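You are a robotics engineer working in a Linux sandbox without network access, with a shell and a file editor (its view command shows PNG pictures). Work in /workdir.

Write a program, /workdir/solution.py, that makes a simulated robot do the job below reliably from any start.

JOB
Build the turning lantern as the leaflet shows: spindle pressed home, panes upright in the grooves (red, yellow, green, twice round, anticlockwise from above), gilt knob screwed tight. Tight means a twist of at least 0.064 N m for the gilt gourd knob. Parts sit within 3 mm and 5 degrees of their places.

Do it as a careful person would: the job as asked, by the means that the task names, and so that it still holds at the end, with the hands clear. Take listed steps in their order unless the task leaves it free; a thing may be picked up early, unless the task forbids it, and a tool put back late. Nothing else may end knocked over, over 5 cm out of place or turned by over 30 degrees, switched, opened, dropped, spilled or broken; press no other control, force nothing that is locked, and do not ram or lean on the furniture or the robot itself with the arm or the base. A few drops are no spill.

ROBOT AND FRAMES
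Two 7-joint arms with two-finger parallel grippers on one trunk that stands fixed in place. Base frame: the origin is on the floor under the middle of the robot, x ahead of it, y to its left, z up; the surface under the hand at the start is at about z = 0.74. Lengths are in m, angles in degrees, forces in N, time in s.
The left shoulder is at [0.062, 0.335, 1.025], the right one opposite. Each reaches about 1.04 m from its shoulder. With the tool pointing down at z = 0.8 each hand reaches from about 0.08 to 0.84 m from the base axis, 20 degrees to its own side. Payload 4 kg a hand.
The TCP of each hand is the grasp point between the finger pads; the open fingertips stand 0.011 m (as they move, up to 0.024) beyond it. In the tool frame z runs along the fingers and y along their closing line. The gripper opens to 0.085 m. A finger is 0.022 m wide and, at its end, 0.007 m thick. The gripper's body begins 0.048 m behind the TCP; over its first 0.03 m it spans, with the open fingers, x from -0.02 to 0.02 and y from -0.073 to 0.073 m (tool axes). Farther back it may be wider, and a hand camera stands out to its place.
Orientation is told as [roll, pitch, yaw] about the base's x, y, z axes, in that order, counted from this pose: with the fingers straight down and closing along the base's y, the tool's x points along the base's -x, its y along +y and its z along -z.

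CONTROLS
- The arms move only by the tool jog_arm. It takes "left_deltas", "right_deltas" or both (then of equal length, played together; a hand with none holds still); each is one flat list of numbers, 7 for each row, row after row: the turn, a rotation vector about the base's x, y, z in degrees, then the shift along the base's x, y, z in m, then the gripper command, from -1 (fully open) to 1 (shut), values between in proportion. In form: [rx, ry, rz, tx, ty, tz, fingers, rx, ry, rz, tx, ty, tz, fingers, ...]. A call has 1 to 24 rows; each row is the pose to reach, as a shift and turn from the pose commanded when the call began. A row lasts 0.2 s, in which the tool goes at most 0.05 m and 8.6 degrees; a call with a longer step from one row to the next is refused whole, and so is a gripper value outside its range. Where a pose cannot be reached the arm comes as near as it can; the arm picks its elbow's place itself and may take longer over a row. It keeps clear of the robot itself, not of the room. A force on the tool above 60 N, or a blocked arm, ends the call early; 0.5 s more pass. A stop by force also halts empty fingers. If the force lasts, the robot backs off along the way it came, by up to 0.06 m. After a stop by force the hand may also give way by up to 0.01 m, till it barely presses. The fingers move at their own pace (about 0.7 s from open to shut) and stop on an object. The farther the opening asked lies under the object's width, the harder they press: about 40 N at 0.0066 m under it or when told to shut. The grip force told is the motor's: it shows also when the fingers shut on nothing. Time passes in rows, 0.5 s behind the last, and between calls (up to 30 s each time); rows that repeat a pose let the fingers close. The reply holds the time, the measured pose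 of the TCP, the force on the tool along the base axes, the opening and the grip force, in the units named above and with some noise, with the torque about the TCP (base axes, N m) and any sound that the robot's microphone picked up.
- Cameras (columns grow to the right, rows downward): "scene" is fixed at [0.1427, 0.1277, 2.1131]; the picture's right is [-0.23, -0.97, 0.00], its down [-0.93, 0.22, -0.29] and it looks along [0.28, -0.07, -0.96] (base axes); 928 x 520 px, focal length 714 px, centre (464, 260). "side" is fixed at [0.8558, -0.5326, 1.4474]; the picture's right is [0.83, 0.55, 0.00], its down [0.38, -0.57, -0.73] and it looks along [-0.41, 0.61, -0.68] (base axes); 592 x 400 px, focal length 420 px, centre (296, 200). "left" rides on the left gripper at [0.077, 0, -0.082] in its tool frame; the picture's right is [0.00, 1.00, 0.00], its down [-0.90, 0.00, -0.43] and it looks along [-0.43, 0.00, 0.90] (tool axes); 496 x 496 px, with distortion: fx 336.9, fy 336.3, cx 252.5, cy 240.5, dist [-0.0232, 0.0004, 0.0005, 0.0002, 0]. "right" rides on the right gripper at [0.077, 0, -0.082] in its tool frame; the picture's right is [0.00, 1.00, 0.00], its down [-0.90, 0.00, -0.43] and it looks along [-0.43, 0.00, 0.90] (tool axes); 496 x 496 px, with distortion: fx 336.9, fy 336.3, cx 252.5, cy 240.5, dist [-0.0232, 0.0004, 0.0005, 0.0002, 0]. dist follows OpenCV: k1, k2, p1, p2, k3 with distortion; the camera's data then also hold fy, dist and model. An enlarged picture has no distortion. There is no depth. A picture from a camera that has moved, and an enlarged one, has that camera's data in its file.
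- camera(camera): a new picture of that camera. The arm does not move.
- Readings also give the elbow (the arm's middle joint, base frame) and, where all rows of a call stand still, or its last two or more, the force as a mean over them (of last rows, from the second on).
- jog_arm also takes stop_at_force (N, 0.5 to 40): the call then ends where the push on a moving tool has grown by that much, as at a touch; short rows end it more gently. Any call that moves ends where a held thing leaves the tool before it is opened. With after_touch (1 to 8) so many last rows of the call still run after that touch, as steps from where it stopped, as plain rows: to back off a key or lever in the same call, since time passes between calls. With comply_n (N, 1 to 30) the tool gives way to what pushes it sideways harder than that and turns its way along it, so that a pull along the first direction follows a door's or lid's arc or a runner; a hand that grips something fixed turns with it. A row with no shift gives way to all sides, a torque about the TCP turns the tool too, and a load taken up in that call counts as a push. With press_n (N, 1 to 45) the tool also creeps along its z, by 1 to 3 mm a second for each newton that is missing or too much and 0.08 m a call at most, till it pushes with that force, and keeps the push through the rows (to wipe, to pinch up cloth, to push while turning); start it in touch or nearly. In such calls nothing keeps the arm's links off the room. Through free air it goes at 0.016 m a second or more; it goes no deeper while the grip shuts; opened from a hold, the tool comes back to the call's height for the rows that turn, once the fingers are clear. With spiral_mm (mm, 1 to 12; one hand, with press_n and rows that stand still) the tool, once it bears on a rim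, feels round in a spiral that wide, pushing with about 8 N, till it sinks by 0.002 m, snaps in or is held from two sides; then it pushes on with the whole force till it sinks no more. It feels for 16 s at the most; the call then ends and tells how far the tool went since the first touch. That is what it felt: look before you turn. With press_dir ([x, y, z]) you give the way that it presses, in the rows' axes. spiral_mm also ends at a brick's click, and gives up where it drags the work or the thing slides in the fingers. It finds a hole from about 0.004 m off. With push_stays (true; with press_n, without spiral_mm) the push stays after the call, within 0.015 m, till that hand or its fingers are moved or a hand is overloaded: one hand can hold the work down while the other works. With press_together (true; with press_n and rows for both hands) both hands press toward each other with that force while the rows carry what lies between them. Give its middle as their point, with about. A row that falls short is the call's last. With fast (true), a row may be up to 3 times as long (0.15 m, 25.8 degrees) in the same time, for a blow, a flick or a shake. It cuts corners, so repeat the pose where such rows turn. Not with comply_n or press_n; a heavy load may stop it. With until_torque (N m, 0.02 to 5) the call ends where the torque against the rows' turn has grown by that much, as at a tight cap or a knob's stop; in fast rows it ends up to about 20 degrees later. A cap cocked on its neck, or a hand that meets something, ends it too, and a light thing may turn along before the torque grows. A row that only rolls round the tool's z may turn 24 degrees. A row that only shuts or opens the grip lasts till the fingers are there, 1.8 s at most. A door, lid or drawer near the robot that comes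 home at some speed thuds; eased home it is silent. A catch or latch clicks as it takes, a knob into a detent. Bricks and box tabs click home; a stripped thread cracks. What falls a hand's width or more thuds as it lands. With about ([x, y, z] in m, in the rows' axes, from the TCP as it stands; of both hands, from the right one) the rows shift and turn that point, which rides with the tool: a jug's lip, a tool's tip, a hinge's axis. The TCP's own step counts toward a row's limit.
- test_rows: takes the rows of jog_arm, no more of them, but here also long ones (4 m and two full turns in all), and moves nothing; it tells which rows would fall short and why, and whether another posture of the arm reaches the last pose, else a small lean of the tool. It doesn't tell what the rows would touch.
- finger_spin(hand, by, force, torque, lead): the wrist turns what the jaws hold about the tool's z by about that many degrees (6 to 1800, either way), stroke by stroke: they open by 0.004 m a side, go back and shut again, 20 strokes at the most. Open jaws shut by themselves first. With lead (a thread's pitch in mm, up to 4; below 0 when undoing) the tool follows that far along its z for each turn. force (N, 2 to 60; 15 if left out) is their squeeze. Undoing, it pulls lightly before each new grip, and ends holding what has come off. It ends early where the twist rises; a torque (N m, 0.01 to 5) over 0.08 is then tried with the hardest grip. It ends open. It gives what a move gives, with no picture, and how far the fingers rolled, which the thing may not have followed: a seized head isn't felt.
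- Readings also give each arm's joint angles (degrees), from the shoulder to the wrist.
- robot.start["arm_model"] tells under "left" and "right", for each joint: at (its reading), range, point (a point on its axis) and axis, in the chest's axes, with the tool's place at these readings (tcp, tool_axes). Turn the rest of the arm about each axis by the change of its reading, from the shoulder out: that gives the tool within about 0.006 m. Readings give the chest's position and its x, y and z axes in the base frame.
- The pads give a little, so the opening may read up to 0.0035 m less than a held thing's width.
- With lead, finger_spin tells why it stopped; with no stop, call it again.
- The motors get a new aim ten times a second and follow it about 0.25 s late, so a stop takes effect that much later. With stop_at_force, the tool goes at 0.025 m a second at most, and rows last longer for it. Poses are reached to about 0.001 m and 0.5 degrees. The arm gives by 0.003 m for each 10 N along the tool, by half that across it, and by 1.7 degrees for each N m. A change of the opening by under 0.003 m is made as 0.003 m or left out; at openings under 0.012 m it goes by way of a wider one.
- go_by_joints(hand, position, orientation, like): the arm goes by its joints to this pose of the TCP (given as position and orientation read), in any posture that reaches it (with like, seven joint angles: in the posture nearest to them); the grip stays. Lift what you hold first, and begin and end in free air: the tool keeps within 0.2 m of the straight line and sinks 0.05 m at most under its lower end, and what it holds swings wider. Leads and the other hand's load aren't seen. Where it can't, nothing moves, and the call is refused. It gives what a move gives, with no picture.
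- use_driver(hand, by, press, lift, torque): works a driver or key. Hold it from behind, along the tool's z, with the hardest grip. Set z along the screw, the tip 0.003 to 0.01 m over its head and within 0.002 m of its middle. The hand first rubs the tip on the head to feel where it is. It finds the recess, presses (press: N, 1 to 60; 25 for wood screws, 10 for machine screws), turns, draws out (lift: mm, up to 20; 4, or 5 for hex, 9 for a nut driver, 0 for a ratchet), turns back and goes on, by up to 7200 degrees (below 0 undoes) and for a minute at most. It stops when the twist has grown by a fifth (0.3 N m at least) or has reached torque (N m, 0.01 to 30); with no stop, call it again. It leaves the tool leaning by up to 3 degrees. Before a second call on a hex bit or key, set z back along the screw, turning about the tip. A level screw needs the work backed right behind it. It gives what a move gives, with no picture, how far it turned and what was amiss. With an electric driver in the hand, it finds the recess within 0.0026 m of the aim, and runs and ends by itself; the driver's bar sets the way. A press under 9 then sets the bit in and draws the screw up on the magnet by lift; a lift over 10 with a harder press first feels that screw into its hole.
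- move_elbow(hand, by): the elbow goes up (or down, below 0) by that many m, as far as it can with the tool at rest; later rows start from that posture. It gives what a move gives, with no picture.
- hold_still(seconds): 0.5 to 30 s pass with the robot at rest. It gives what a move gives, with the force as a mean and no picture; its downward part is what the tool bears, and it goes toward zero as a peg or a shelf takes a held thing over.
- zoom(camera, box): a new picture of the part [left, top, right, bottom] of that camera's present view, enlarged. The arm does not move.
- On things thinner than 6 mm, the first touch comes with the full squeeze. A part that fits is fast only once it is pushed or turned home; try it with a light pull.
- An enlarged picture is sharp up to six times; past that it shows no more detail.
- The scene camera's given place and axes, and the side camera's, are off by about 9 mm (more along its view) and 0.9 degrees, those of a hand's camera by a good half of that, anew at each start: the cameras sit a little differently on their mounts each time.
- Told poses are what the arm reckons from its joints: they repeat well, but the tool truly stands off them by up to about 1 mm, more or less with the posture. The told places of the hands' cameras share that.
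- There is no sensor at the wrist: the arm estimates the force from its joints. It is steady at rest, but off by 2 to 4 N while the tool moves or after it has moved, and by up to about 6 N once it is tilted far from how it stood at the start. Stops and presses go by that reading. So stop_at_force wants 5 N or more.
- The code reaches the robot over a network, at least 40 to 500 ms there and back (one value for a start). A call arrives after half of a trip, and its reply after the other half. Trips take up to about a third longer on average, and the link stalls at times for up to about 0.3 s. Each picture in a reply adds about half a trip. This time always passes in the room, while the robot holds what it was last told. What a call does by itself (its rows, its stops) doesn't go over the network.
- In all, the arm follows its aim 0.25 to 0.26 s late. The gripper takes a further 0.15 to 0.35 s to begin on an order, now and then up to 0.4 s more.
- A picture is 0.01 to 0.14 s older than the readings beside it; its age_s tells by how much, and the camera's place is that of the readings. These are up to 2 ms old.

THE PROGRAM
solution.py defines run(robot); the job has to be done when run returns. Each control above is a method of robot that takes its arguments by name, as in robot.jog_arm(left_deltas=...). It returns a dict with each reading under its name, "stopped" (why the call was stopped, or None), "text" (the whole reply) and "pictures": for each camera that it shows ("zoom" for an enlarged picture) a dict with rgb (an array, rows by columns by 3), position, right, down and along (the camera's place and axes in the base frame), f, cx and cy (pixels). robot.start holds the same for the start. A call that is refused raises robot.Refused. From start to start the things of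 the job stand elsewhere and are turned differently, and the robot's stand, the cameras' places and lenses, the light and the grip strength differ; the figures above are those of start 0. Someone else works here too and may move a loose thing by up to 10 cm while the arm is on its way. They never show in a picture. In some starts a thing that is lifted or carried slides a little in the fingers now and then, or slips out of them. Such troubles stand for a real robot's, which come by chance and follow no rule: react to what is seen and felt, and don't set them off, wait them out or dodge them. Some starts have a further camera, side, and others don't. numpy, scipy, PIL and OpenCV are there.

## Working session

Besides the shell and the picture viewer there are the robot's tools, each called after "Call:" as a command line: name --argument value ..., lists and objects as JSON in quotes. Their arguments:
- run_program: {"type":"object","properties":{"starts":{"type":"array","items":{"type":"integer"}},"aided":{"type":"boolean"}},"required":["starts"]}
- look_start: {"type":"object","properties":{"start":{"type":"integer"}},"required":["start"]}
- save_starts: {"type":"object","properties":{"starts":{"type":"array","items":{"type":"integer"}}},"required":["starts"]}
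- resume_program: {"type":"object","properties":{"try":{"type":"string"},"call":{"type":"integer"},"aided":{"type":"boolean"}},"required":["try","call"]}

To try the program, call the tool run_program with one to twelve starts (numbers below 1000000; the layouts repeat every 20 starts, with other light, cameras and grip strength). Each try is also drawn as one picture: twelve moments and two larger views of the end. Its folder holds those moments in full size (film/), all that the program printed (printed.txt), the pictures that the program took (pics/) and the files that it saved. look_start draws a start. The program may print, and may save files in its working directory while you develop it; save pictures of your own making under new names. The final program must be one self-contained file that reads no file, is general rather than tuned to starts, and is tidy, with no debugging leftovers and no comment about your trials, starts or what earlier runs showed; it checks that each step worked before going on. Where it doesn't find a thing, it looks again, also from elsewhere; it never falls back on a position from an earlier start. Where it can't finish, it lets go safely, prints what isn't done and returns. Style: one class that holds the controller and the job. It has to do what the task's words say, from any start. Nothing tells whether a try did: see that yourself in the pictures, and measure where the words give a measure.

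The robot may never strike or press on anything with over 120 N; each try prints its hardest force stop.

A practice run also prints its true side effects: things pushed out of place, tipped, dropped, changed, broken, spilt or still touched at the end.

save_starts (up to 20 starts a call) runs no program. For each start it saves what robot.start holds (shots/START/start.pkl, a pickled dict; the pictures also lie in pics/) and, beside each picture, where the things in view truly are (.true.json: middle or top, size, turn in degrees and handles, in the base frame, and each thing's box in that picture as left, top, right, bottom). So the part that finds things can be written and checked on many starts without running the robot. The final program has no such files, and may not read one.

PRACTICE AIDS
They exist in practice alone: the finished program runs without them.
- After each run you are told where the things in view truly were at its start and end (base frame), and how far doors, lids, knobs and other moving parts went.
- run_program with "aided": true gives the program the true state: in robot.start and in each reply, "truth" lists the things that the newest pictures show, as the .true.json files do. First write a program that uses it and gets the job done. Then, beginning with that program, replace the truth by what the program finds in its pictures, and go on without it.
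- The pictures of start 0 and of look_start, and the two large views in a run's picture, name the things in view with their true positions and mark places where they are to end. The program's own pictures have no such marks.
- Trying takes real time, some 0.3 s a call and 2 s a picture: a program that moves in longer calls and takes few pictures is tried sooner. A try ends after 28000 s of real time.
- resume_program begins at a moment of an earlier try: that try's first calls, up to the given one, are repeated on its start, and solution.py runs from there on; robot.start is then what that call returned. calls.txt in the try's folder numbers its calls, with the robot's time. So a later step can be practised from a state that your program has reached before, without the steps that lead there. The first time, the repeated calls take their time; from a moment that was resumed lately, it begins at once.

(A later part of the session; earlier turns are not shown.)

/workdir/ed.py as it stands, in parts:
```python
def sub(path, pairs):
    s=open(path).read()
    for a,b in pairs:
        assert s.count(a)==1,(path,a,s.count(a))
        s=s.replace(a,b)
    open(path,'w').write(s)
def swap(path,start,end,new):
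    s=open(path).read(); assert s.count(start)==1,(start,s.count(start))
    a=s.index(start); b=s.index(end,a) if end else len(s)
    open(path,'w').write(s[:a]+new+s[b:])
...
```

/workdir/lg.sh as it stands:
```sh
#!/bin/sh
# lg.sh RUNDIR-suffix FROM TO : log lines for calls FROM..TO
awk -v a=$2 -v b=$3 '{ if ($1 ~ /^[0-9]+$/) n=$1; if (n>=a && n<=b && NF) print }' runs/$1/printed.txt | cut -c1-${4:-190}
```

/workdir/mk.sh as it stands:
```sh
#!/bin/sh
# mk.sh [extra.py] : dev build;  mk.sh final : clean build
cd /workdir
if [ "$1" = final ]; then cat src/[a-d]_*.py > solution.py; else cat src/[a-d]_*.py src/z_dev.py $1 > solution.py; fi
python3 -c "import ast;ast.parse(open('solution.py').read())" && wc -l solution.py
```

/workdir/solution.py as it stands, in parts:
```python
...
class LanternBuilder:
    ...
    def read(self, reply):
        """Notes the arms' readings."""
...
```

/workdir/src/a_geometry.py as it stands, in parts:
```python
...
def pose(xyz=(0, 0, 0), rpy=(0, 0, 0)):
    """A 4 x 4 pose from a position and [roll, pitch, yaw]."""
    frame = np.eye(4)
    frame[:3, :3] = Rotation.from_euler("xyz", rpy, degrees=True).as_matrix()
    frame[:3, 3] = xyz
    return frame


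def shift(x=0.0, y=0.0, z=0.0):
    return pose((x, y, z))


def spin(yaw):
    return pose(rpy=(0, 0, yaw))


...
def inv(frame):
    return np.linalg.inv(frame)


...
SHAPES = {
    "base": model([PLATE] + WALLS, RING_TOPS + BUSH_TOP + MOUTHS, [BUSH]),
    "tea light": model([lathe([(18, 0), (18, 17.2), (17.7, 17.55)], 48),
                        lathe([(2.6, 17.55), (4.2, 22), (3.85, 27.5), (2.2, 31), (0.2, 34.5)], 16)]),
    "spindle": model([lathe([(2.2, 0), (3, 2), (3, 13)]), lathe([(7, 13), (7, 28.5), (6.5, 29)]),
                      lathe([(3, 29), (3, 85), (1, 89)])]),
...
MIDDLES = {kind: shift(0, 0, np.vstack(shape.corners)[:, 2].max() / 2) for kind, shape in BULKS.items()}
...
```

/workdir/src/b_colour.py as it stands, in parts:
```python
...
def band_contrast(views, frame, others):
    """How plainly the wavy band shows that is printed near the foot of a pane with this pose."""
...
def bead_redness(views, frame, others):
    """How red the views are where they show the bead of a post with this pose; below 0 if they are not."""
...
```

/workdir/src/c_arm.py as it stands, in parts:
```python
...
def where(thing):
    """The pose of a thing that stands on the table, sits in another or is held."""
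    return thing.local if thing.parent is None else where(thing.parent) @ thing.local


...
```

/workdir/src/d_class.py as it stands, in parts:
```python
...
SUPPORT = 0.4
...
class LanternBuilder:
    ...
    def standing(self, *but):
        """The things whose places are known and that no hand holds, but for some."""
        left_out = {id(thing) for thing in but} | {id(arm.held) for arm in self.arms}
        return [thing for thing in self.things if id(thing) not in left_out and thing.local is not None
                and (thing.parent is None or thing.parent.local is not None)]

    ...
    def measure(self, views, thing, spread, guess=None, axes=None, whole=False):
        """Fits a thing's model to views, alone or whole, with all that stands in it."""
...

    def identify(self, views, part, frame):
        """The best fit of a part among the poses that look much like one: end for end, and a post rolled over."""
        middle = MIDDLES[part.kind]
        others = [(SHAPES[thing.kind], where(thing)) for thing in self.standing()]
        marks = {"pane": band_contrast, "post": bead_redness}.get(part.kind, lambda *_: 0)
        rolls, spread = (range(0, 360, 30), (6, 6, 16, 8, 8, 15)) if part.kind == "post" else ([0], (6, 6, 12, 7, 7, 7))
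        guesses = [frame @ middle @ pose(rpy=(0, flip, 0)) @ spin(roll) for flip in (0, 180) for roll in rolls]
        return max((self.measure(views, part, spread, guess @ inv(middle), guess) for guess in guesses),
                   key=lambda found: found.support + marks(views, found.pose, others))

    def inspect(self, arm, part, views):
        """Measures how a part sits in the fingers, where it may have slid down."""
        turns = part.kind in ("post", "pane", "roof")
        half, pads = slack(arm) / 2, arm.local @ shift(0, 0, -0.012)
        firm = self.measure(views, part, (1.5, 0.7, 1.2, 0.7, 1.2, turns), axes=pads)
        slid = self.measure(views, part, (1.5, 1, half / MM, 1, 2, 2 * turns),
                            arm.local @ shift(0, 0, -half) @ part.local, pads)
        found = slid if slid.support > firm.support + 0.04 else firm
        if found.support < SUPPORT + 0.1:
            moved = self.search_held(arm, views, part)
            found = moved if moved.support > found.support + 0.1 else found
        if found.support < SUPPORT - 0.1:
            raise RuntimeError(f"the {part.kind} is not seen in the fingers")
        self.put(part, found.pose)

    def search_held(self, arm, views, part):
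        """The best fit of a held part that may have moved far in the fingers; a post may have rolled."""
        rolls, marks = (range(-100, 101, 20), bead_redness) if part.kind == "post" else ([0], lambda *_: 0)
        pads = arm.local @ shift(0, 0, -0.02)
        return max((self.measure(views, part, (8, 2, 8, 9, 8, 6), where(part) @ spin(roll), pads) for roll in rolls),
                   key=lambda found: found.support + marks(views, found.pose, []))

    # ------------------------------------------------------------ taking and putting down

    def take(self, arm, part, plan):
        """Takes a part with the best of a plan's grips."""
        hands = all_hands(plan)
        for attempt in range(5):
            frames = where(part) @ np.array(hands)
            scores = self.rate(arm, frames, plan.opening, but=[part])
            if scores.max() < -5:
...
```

```bash
cd /workdir && grep -n 'def slack' -B8 -A12 src/c_arm.py && python3 - <<'P'
from ed import *
swap(D,"    def identify(self","    def inspect(self",'''    def identify(self, views, part, frame):
        """The best fit of a part among the poses that look much like one; a pane's print tells its foot."""
        middle = MIDDLES[part.kind]
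        flips = [middle @ pose(rpy=(0, flip, 0)) @ inv(middle) for flip in (0, 180)]
        spread = (6, 6, 16, 8, 8, 15) if part.kind == "post" else (6, 6, 12, 7, 7, 7)
        guesses = [frame @ flip @ step for flip in flips for step in lookalikes(part.kind, range(0, 360, 30))]
        others = [(SHAPES[thing.kind], where(thing)) for thing in self.standing()]
        found = max((self.measure(views, part, spread, guess, guess @ middle) for guess in guesses),
                    key=lambda found: found.support + (part.kind == "post" and bead_redness(views, found.pose, others)))
        if part.kind == "pane":
            found.pose = max((found.pose @ flip for flip in flips), key=lambda way: band_contrast(views, way, others))
        return found

''')
sub(D,[("""        if found.support < SUPPORT + 0.1:
            moved =""","""        if found.support < SUPPORT + (0.26 if part.kind == "pane" else 0.1):
            moved =""")])
swap(D,"    def search_held(self","    # ------------------------------------------------------------ taking",'''    def search_held(self, arm, views, part):
        """The best fit of a held part that may have moved far in the fingers; a thin one stays flat between them."""
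        spread = (8, 1, 8, 1, 6, 1) if part.width < 0.005 else (8, 2, 8, 9, 8, 6)
        guesses = [where(part) @ step for step in lookalikes(part.kind, range(-100, 101, 20))]
        return max((self.measure(views, part, spread, guess, arm.local @ shift(0, 0, -0.02)) for guess in guesses),
                   key=lambda found: found.support + (part.kind == "post" and bead_redness(views, found.pose, [])))

''')
P
sed -n 260,298p src/a_geometry.py
```

```text
185-
186-
187-def part_points(kind):
188-    """Points on a part: its corners and those halfway to its middle."""
189-    points = [np.vstack([c, (c + c.mean(0)) / 2, c.mean(0)]) for c in BULKS[kind].corners]
190-    return np.vstack(points)
191-
192-
193:def slack(arm):
194-    """How far the part that a hand holds could slide down before it is out of the fingers."""
195-    return apply(arm.held.local, np.vstack(SHAPES[arm.held.kind].corners))[:, 2].max() + finger_reach(arm.opening)
196-
197-
198-def gaps(points, radii, things):
199-    """For each set of spheres, the least gap to these things."""
200-    gap = np.full(len(points), 1.0)
201-    for thing in things:
202-        local = apply(inv(where(thing)), points)
203-        for planes in BULKS[thing.kind].planes:
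204-            gap = np.minimum(gap, ((local @ planes[:, :3].T + planes[:, 3]).max(2) - radii).min(1))
205-    return gap
SEATS = {
    "tea light": [spin(a) @ shift(30 * MM, 0, 15 * MM) for a in (0, 120, 240)],
    "spindle": [shift(0, 0, 15.7 * MM)],
    "wheel": [shift(0, 0, 60 * MM)],
    "post": [spin(a) @ shift(75.06 * MM, 0, 16 * MM) for a in CORNERS],
    "pane": [spin(a + 30) @ shift(65 * MM, 0, 35.6 * MM) @ spin(90) for a in CORNERS],
    "roof": [shift(0, 0, 146 * MM)],
    "knob": [shift(0, 0, 190 * MM)],
}


# ---------------------------------------------------------------- fitting models to pictures

def project(view, points):
    local = apply(inv(view.frame), points)
    return view.centre + view.f * local[..., :2] / np.maximum(local[..., 2:], 1e-3)


def hidden(points, eye, shape, frame):
    """Which points the pieces of a model hide from the eye."""
    back = inv(frame)
    points, eye = apply(back, points), apply(back, eye)
    length = np.linalg.norm(eye - points, axis=1)
    result = np.zeros(len(points), bool)
    for planes in shape.planes:
        start = points @ planes[:, :3].T + planes[:, 3] + 0.06 * MM
        slope = planes[:, :3] @ eye + planes[:, 3] + 0.06 * MM - start
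        cut = -start / np.where(np.abs(slope) < 1e-12, 1e-12, slope)
        enter = np.where(slope <= -1e-12, cut, 0).max(axis=1, initial=0)
        leave = np.where(slope > -1e-12, cut, 1).min(axis=1, initial=1)
        result |= (leave - enter) * length > 0.2 * MM
    return result


def outline(view, shape, frame, others=(), count=500):
    """Points along the model's edges that a view shows, with their directions and weights."""
    a, b, n1, n2 = shape.edges.transpose(1, 0, 2)
    sight = apply(inv(frame), view.frame[:3, 3]) - (a + b) / 2
    front1, front2 = (n1 * sight).sum(1) > 0, (n2 * sight).sum(1) > 0
```

```bash
cd /workdir && cat >> src/a_geometry.py <<'P'


def lookalikes(kind, rolls):
    """Steps that a fit is apt to miss: a post turned by one of some rolls, a pane slid along to its print."""
    steps = {"post": [spin(roll) for roll in rolls], "pane": [shift(0, 0, z) for z in (0, -0.016, 0.016)]}
    return steps.get(kind, [np.eye(4)])
P
tail -12 src/a_geometry.py; head -3 src/b_colour.py; awk 'length>120' src/[a-d]*.py; ls runs/046_start78/state03*.pkl; ./res.sh 046_start78 353 'b.limit=900; b.drops=[]
b.complete("pane")'
```

```text
    spread = np.array(spread, float) * (MM, MM, MM, 1, 1, 1)
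    axes = frame if axes is None else axes
    leading = views if np.ptp([view.frame[:3, 3] for view in views], axis=0).max() > 0.02 else views[:1]
    starts = search(leading, shape, frame, spread, axes, others)
    fits = [refine(views, shape, frame, spread, axes, others, step) for step in starts]
    return max(fits, key=lambda f: f.support - 0.01 * ((f.step / np.maximum(spread, 1e-9)) ** 2).sum())


def lookalikes(kind, rolls):
    """Steps that a fit is apt to miss: a post turned by one of some rolls, a pane slid along to its print."""
    steps = {"post": [spin(roll) for roll in rolls], "pane": [shift(0, 0, z) for z in (0, -0.016, 0.016)]}
    return steps.get(kind, [np.eye(4)])


# ---------------------------------------------------------------- finding things by colour
runs/046_start78/state0325.pkl
runs/046_start78/state0344.pkl
runs/046_start78/state0353.pkl
runs/046_start78/state0364.pkl
2212 solution.py
```

Call:
resume_program --try "046_start78" --call 353

```text
start 78: the program ran to its end; ended at 965 s after 75 calls; force stops 0; side effects: none; picture: runs/047_start78/film.png
truly, at the start (base frame, m): lantern base middle [0.508, -0.088, 0.758], turned 151.0 degrees; battery tea light middle [0.292, -0.096, 0.757], turned 95.0 degrees; battery tea light middle [0.303, 0.003, 0.757], turned 66.0 degrees; battery tea light middle [0.373, 0.081, 0.757], turned -18.0 degrees; paper carp wheel middle [0.37, -0.311, 0.768], turned 88.0 degrees; grooved lantern post middle [0.533, 0.309, 0.818], turned -95.0 degrees; grooved lantern post middle [0.528, 0.255, 0.818], turned -95.0 degrees; grooved lantern post middle [0.523, 0.2, 0.818], turned -95.0 degrees; grooved lantern post middle [0.593, 0.304, 0.818], turned -95.0 degrees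; grooved lantern post middle [0.588, 0.249, 0.818], turned -95.0 degrees; grooved lantern post middle [0.583, 0.194, 0.818], turned -95.0 degrees; red lantern pane middle [0.491, -0.282, 0.798], turned -93.0 degrees; yellow lantern pane middle [0.486, -0.377, 0.798], turned -93.0 degrees; green lantern pane middle [0.546, -0.285, 0.798], turned -93.0 degrees; red lantern pane middle [0.541, -0.381, 0.798], turned -93.0 degrees; yellow lantern pane middle [0.601, -0.288, 0.798], turned -93.0 degrees
truly, at the end (base frame, m): lantern base middle [0.501, -0.081, 0.758], turned 152.0 degrees; battery tea light middle [0.486, -0.056, 0.772], turned 66.0 degrees; battery tea light middle [0.532, -0.081, 0.772], turned 38.0 degrees; battery tea light middle [0.488, -0.107, 0.772], turned -1.0 degrees; paper carp wheel middle [0.501, -0.081, 0.829], turned 90.0 degrees; grooved lantern post middle [0.504, -0.154, 0.828], turned -88.0 degrees; grooved lantern post middle [0.437, -0.047, 0.828], turned 151.0 degrees; grooved lantern post middle [0.439, -0.119, 0.828], turned -148.0 degrees; grooved lantern post middle [0.564, -0.043, 0.828], turned 32.0 degrees; grooved lantern post middle [0.565, -0.116, 0.828], turned -28.0 degrees; grooved lantern post middle [0.499, -0.008, 0.828], turned 92.0 degrees; red lantern pane middle [0.471, -0.138, 0.83], turned -28.0 degrees; yellow lantern pane middle [0.536, -0.136, 0.83], turned -148.0 degrees; green lantern pane middle [0.426, -0.304, 0.741], turned 9.0 degrees; red lantern pane middle [0.533, -0.024, 0.83], turned -29.0 degrees; yellow lantern pane middle [0.468, -0.026, 0.83], turned -148.0 degrees
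```

```bash
cd /workdir && ./lg.sh 047_start78 353 430 165 | grep -v -E '^(bead|share)' | grep -v -E 'fit#[0-9]+ (post|base)' | head -90
```

```text
 353  795.2 INSTALL pane
 354  797.5   jog r 6  [528.2 -358.9 1009.3|0.0 0.0 60.4] w85.0 g0 F [-0.4, 0.4, 1.9] j3 -17 j7 -122 
 355  797.5   fit#139 pane rack [542.9 -332.5 740.0|0.0 0.0 -3.6] step [-0.2, -0.1, 0.0, 0.0, 0.0, -0.0] sup 0.64 t0.6
 355  797.5   fit#140 pane rack [542.9 -332.5 740.0|0.0 0.0 -3.6] step [-2.3, 0.9, 0.0, 0.0, 0.0, -1.6] sup 0.64 t0.3
 355  797.5   fit#141 pane [601.4 -288.2 744.0|0.8 -0.1 86.5] step [-0.1, -0.5, 0.0, 0.8, -0.1, 0.1] sup 0.07 t0.1
 356  801.1   jog r 4  [575.0 -330.1 989.7|-0.2 0.0 65.6] w85.0 g0 F [-1.7, 1.3, 1.0] j3 -17 j7 -121 
 358  805.1   jog r 12  [643.1 -319.6 990.0|0.1 0.0 139.6] w85.0 g0 F [-0.3, 0.8, 2.7] j3 -34 j7 -55 
 360  809.8   jog r 15  [636.6 -249.2 990.1|0.2 0.1 -129.7] w85.0 g0 F [2.3, -1.1, 3.3] j3 -51 j7 21 
 362  813.8   jog r 12  [619.6 -245.2 990.1|-0.1 0.0 -55.6] w85.0 g0 F [2.4, -1.1, 3.2] j3 -67 j7 87 
 364  813.8 COVER [641.3 -287.2 755.3|-76.0 1.6 86.7]
 364  813.8   fit#142 pane [690.1 -290.0 741.6|-71.4 -0.3 86.4] step [0.0, -2.9, 3.0, 4.6, -0.2, -1.8] sup 0.82 t1.3
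 364  813.8   fit#143 pane [701.6 -291.0 736.6|-70.0 -0.3 86.1] step [0.1, -2.1, 6.5, 5.9, 0.1, -2.0] sup 0.63 t0.4
 364  813.8   fit#144 pane [690.1 -290.0 741.6|-71.4 -0.3 86.4] step [0.0, -2.9, -12.9, 4.6, -0.2, -1.9] sup 0.82 t0.4
 364  813.8   fit#145 pane [588.0 -283.8 776.1|-108.6 0.3 -93.6] step [-0.0, -2.9, -3.0, -4.6, -0.2, 1.9] sup 0.82 t0.5
 364  813.8   fit#146 pane [588.0 -283.8 776.1|-108.6 0.3 -93.6] step [-0.0, -2.9, 12.9, -4.6, -0.2, 1.9] sup 0.81 t0.5
 364  813.8   fit#147 pane [600.4 -284.3 775.0|-111.8 -0.1 -93.7] step [-0.1, -1.9, -7.0, -7.7, -0.1, 1.5] sup 0.63 t0.5
band 0.20
band 1.30
 364  813.8 FALLEN True pane yellow [639.0 -286.9 758.9|-108.6 0.3 -93.6]
 364  813.8 RESCUE 0.85 right w63.6  [-0.0 -12.0 22.0|90.0 90.0 0.0] lean 19
 364  813.8 RESCUE 0.85 right w63.6  [-0.0 -12.0 22.0|90.0 90.0 0.0] lean 19
 365  826.1   jog r 22  [621.1 -286.2 881.2|-0.6 -18.6 176.8] w75.3 g0 F [0.8, -2.0, 2.5] [-9, 63, -40, 45, 28, 98, -21] 
 366  827.7   jog r 4  [621.6 -286.2 806.4|-0.3 -18.9 176.3] w75.3 g0 F [-0.7, 0.9, 2.1] [-10, 68, -39, 49, 30, 90, -23] 
 367  827.7   fit#148 pane [587.5 -283.8 776.5|-108.7 0.2 -93.6] step [0.1, -0.1, -0.5, -0.0, 0.0, -0.1] sup 0.87 t0.3
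 368  829.8   jog r 2  [618.9 -285.3 801.2|-0.1 -18.4 176.7] w75.3 g0 F [1.6, -1.4, 2.3] [-10, 67, -39, 51, 30, 88, -23] 
 369  831.8   jog r 6 {'stop_at_force': 9} [611.5 -285.8 780.5|-0.1 -18.5 176.2] w75.3 g0 F [-1.4, 1.6, 5.0] [-11, 68, -38, 54, 30, 85, -24] 
 370  834.0   jog r 2  [613.5 -285.6 784.0|-0.1 -18.4 176.1] w63.6 g19 F [1.0, -0.2, 9.7] [-11, 68, -38, 54, 30, 86, -24] 
 371  835.8   jog r 5  [611.2 -285.5 803.5|-0.2 -18.9 176.2] w63.6 g19 F [-0.2, -1.9, 0.7] [-11, 66, -39, 53, 29, 88, -24] 
 372  835.8   fit#149 pane HELD [19.8 -0.1 -16.0|-89.5 0.4 89.7] step [-2.3, -0.1, -3.7, -0.4, 0.5, -0.3] sup 0.90 t0.5
 372  835.8   fit#150 pane HELD [32.8 -0.2 -16.9|-88.9 -0.1 89.7] step [-5.3, 0.0, -4.1, 0.1, 1.1, -0.3] sup 0.50 t0.3
 372  835.8   fit#151 pane HELD [7.9 -0.0 -15.8|-89.5 0.1 89.8] step [1.9, -0.0, -3.7, -0.1, 0.5, -0.2] sup 0.85 t0.3
 373  847.3   jog r 22  [348.0 -154.6 896.0|-11.3 29.0 -96.9] w63.6 g19 F [-0.2, 0.6, 1.3] [-46, 53, -83, 122, 33, 44, 34] 
 374  848.4   jog r 1  [348.2 -154.7 897.1|-11.3 29.0 -96.9] w63.6 g19 F [0.1, 0.1, 2.4] [-46, 53, -83, 122, 33, 44, 34] 
 375  852.6   jog l 17  [376.1 83.3 1014.2|-60.1 10.6 -1.6] w21.8 g0 F [-1.6, -1.6, -0.2] [10, 23, 18, 120, -66, 80, -138] 
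 376  852.6   fit#152 pane HELD [19.7 -0.2 -16.2|-89.3 -0.1 89.8] step [-0.1, -0.0, -0.2, 0.5, 0.1, 0.1] sup 0.94 t0.6
 376  852.6   fit#153 pane HELD [25.9 -0.5 -16.7|-89.1 -2.0 89.7] step [-9.9, -0.1, -0.4, 2.4, 0.4, 0.0] sup 0.70 t0.4
 376  852.6   fit#154 pane HELD [8.4 -0.1 -16.5|-89.0 -0.1 89.7] step [4.6, -0.1, -0.6, 0.5, 0.4, 0.0] sup 0.88 t0.4
 377  856.8   jog l 6  [359.8 -34.7 948.2|-59.8 10.0 -1.7] w21.8 g0 F [-1.0, -2.0, -1.8] [24, 31, 10, 124, -85, 65, -130] 
 378  856.8   fit#155 pane HELD [-0.1 1.4 -150.3|0.2 0.3 0.4] step [-0.2, 0.6, -0.2, 0.3, 0.4, 0.5] sup 0.85 t0.6
 379  860.8   jog l 10 {'stop_at_force': 9} [354.8 -72.0 925.3|-59.7 10.5 -1.7] w21.8 g0 F [-1.3, -2.9, -1.2] [28, 35, 8, 124, -92, 62, -128] 
 380  862.4   jog l 2  [355.0 -71.8 925.4|-59.8 10.4 -1.7] w2.7 g36 F [-1.3, -2.8, -1.2] [28, 35, 8, 124, -92, 62, -128] 
 381  864.5   jog r 2  [348.2 -154.7 896.9|-11.5 29.1 -97.0] w79.6 g0 F [-0.3, -0.2, 2.5] [-46, 53, -83, 122, 33, 45, 34] 
 382  866.8   jog r 7  [362.1 -203.9 982.8|-11.4 29.1 -97.0] w79.6 g0 F [1.3, -0.6, 1.8] [-58, 51, -96, 112, 24, 63, 42] 
 383  872.0   jog r 22  [451.8 -383.8 1090.1|0.1 -2.6 104.6] w85.0 g0 F [-1.0, 2.3, 2.7] j3 -45 j7 -77 
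 384  873.7   jog r 4  [459.9 -399.8 1100.1|-0.3 0.0 90.2] w85.0 g0 F [0.8, 0.1, 3.6] j3 -41 j7 -90 
 385  878.9   jog l 22  [448.5 -33.8 1052.0|4.1 -10.0 -121.2] w2.7 g35 F [-0.6, -1.0, -1.4] [40, 27, 4, 71, -12, 77, -93] 
 386  881.4   jog l 8  [467.7 -24.7 1021.5|0.1 0.0 -148.4] w2.7 g36 F [0.1, 0.0, -0.4] j3 2 j7 -71 
 387  883.0   jog l 4 {'stop_at_force': 7} [468.5 -25.2 1015.2|0.0 0.0 -148.4] w2.7 g36 F [0.4, -0.2, -0.2] j3 2 j7 -71 
 390  883.0   fit#159 pane HELD [0.7 -0.5 -105.7|0.4 -0.1 -0.4] step [0.5, -1.1, 0.3, 0.4, -0.1, -0.4] sup 0.75 t0.5
 390  883.0   fit#160 pane HELD [0.7 -0.5 -105.8|0.4 -0.1 -0.4] step [0.5, -1.1, 13.3, 0.3, -0.1, -0.4] sup 0.75 t0.4
 391  888.2   jog l 3  [468.2 -26.2 999.5|-0.3 -0.3 -147.8] w2.7 g36 F [0.7, -0.4, -0.2] j3 2 j7 -71 
 392  891.9   jog l 14 {'stop_at_force': 6} [468.4 -25.6 985.5|-0.3 -0.3 -147.9] w2.7 g36 F [0.3, -0.2, -0.5] j3 2 j7 -71 
 393  897.1   jog l 20 {'stop_at_force': 10} [468.5 -26.6 882.1|-0.3 0.3 -147.9] w2.7 g35 F [0.2, -0.4, 0.3] j3 3 j7 -71 
 394  898.7   jog l 2  [468.5 -26.6 882.1|-0.3 0.4 -147.9] w14.8 g0 F [0.3, -0.6, 0.1] j3 3 j7 -71 
 395  900.1   jog l 2  [469.5 -27.2 927.4|-0.2 0.4 -147.9] w14.8 g0 F [0.7, -1.0, -0.5] j3 3 j7 -72 
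 396  900.1   fit#161 pane [467.9 -26.3 776.1|0.4 -0.3 -147.9] step [-0.1, 0.6, 0.5, 0.4, -0.3, 0.4] sup 0.87 t0.4
 396  900.1 SEATED pane 1
 396  900.1 INSTALL pane
 397  905.3   jog l 17  [459.4 400.0 1099.6|-0.2 0.2 -89.9] w84.6 g0 F [0.2, 0.2, -0.9] j3 24 j7 -74 
 398  908.6   jog r 12  [594.9 -383.7 887.4|0.0 -0.3 86.5] w21.5 g0 F [-0.9, 1.0, 2.7] j3 -35 j7 -107 
 399  908.6   fit#162 pane [594.5 -384.3 744.0|2.7 0.0 86.3] step [-0.5, 0.3, 0.0, 2.7, 0.0, -0.1] sup 0.83 t0.3
 399  908.6   fit#163 pane [597.4 -384.4 744.1|-0.9 -0.0 85.5] step [-0.5, -2.6, 0.0, 2.1, -0.0, -0.9] sup 0.48 t0.2
 399  908.6   fit#164 pane [594.4 -384.3 744.0|2.7 0.0 86.3] step [-0.5, 0.4, 0.0, -0.3, 0.0, -0.1] sup 0.83 t0.2
 400  911.2   jog r 2  [594.3 -384.5 882.3|0.2 0.2 86.1] w21.5 g0 F [0.9, -1.0, 4.2] j3 -34 j7 -107 
 401  913.6   jog r 8 {'stop_at_force': 9} [594.5 -384.6 849.5|0.1 0.2 86.1] w21.5 g0 F [1.0, -0.5, 3.9] j3 -32 j7 -108 
 402  915.5   jog r 2  [594.4 -384.7 849.8|0.1 0.2 86.6] w2.7 g36 F [-0.3, -0.3, 3.3] j3 -33 j7 -108 
 403  917.4   jog r 5  [594.9 -384.6 875.7|0.0 0.2 86.6] w0.0 g31 F [0.8, -2.0, 3.8] j3 -33 j7 -107 
 403  917.4 TROUBLE the pane slipped out of the fingers @ lose < follow < move < lift < lift < fetch < install < install
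 404  918.5   jog r 2  [594.3 -383.3 920.0|0.0 0.2 86.5] w0.0 g33 F [0.7, -2.0, 3.2] j3 -36 j7 -106 STOP  row 2 (right hand): the held thing left the tool;
 404  918.5 INSTALL pane
 405  920.5   jog r 6  [527.5 -358.8 1009.6|0.1 0.2 60.5] w85.0 g0 F [1.6, -1.2, 2.8] j3 -33 j7 -129 
 406  920.5   fit#165 pane rack [542.4 -332.7 740.0|0.0 0.0 -3.7] step [-0.3, 0.1, 0.0, 0.0, 0.0, -0.1] sup 0.70 t0.3
 406  920.5   fit#166 pane rack [542.4 -332.7 740.0|0.0 0.0 -3.7] step [-5.3, 0.9, 0.0, 0.0, 0.0, -1.7] sup 0.70 t0.2
 406  920.5   fit#167 pane [593.6 -384.6 744.0|-2.0 -0.0 86.2] step [-0.5, 0.5, -0.0, -2.0, -0.0, -0.1] sup 0.78 t0.1
 407  924.8   jog r 10  [594.9 -384.3 887.6|-0.1 -0.2 85.9] w22.2 g0 F [0.4, -0.9, 2.9] j3 -34 j7 -107 
 408  924.8   fit#168 pane [595.2 -384.1 744.0|-3.0 0.0 86.4] step [0.1, -1.0, 0.0, -3.0, -0.0, 0.1] sup 0.79 t0.4
 408  924.8   fit#169 pane [595.2 -384.2 744.1|-3.0 0.0 86.4] step [-0.0, -1.0, 0.0, -0.0, 0.0, 0.1] sup 0.86 t0.2
 408  924.8   fit#170 pane [593.9 -380.8 744.0|0.5 0.1 85.2] step [3.4, 0.5, 0.0, -2.5, 0.0, -1.1] sup 0.41 t0.2
 409  927.4   jog r 2  [594.5 -384.4 882.2|0.0 -0.2 86.4] w22.2 g0 F [0.1, 0.0, 4.1] j3 -34 j7 -107 
 410  929.9   jog r 8 {'stop_at_force': 9} [595.8 -383.8 850.6|-0.0 0.2 86.4] w22.2 g0 F [1.4, -1.5, 5.1] j3 -32 j7 -108 
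 411  931.7   jog r 2  [595.7 -383.8 850.8|0.1 0.2 86.4] w2.7 g35 F [0.8, -1.3, 5.3] j3 -32 j7 -108 
 412  933.5   jog r 5  [595.5 -384.2 874.8|-0.0 0.2 86.4] w2.7 g36 F [-0.1, 0.9, -0.7] j3 -33 j7 -107 
 413  937.6   jog r 16  [566.8 -79.0 1021.2|-0.0 0.1 91.7] w2.7 g36 F [1.8, 0.0, 4.0] j3 -36 j7 -128 
 414  939.3   jog r 4 {'stop_at_force': 7} [566.6 -80.0 1015.8|-0.0 0.1 91.7] w2.7 g36 F [0.2, -1.5, 3.4] j3 -36 j7 -128 
 417  939.3   fit#174 pane HELD [-3.3 -0.0 -106.1|0.0 1.2 0.0] step [-1.2, -0.1, -0.1, 0.0, 1.2, 0.0] sup 0.67 t0.5
 417  939.3   fit#175 pane HELD [-1.7 -0.0 -117.9|-0.0 0.4 -0.0] step [-0.9, -0.0, 1.2, -0.0, 0.4, -0.0] sup 0.79 t0.5
 418  945.6   jog r 7  [567.4 -77.8 1027.4|0.1 -0.6 91.7] w2.7 g36 F [-0.9, -0.4, 2.5] j3 -37 j7 -128 
 419  946.9   jog r 2 {'stop_at_force': 7} [567.4 -77.7 1027.3|0.1 -0.6 91.7] w2.7 g36 F [-0.9, -0.2, 2.6] j3 -37 j7 -128 
 422  946.9   fit#179 pane HELD [-0.1 0.0 -118.5|0.0 -0.1 -0.0] step [0.5, 0.0, -0.6, 0.0, -0.6, 0.0] sup 0.82 t0.6
 422  946.9   fit#180 pane HELD [-0.1 0.0 -118.6|0.0 -0.1 -0.0] step [0.5, 0.0, 6.5, 0.0, -0.5, 0.0] sup 0.82 t0.5
```

View /workdir/runs/047_start78/film.png

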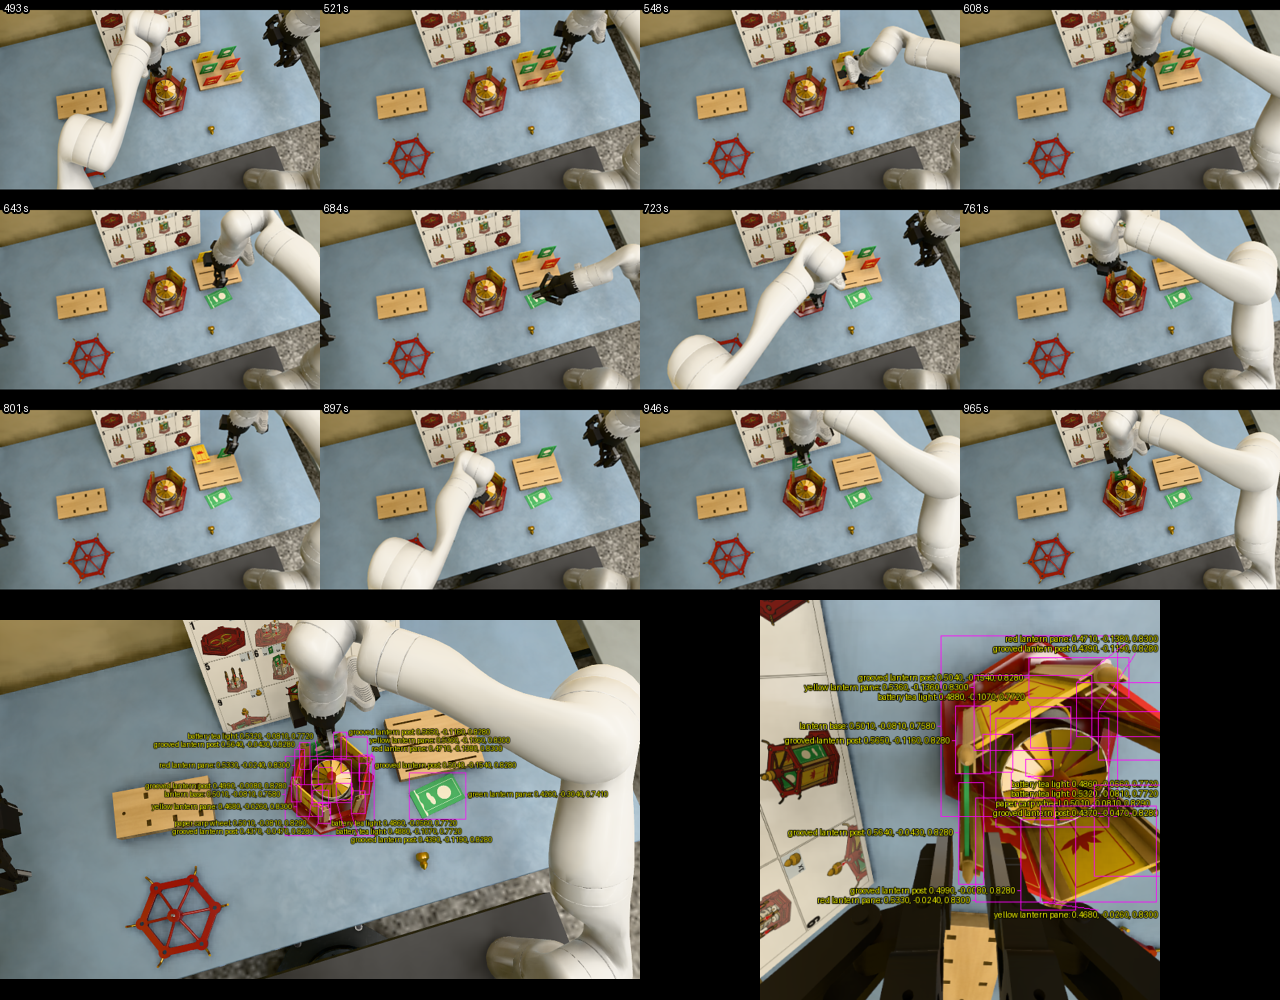

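```bash
cd /workdir && ./mk.sh final && cp solution.py final_048.py && awk 'length>120' solution.py; python3 - <<'P'
import ast,re
src=open('/workdir/solution.py').read(); t=ast.parse(src)
names=[n.name for n in ast.walk(t) if isinstance(n,ast.FunctionDef)]+[x.id for n in t.body if isinstance(n,ast.Assign) for tt in n.targets for x in ast.walk(tt) if isinstance(x,ast.Name)]
print([n for n in names if len(re.findall(r'\b'+n+r'\b',src))<2])
P
python3 -m pyflakes solution.py 2>&1 | head
```

```text
2095 solution.py
['run', '__init__']
python3.13: No module named pyflakes
```

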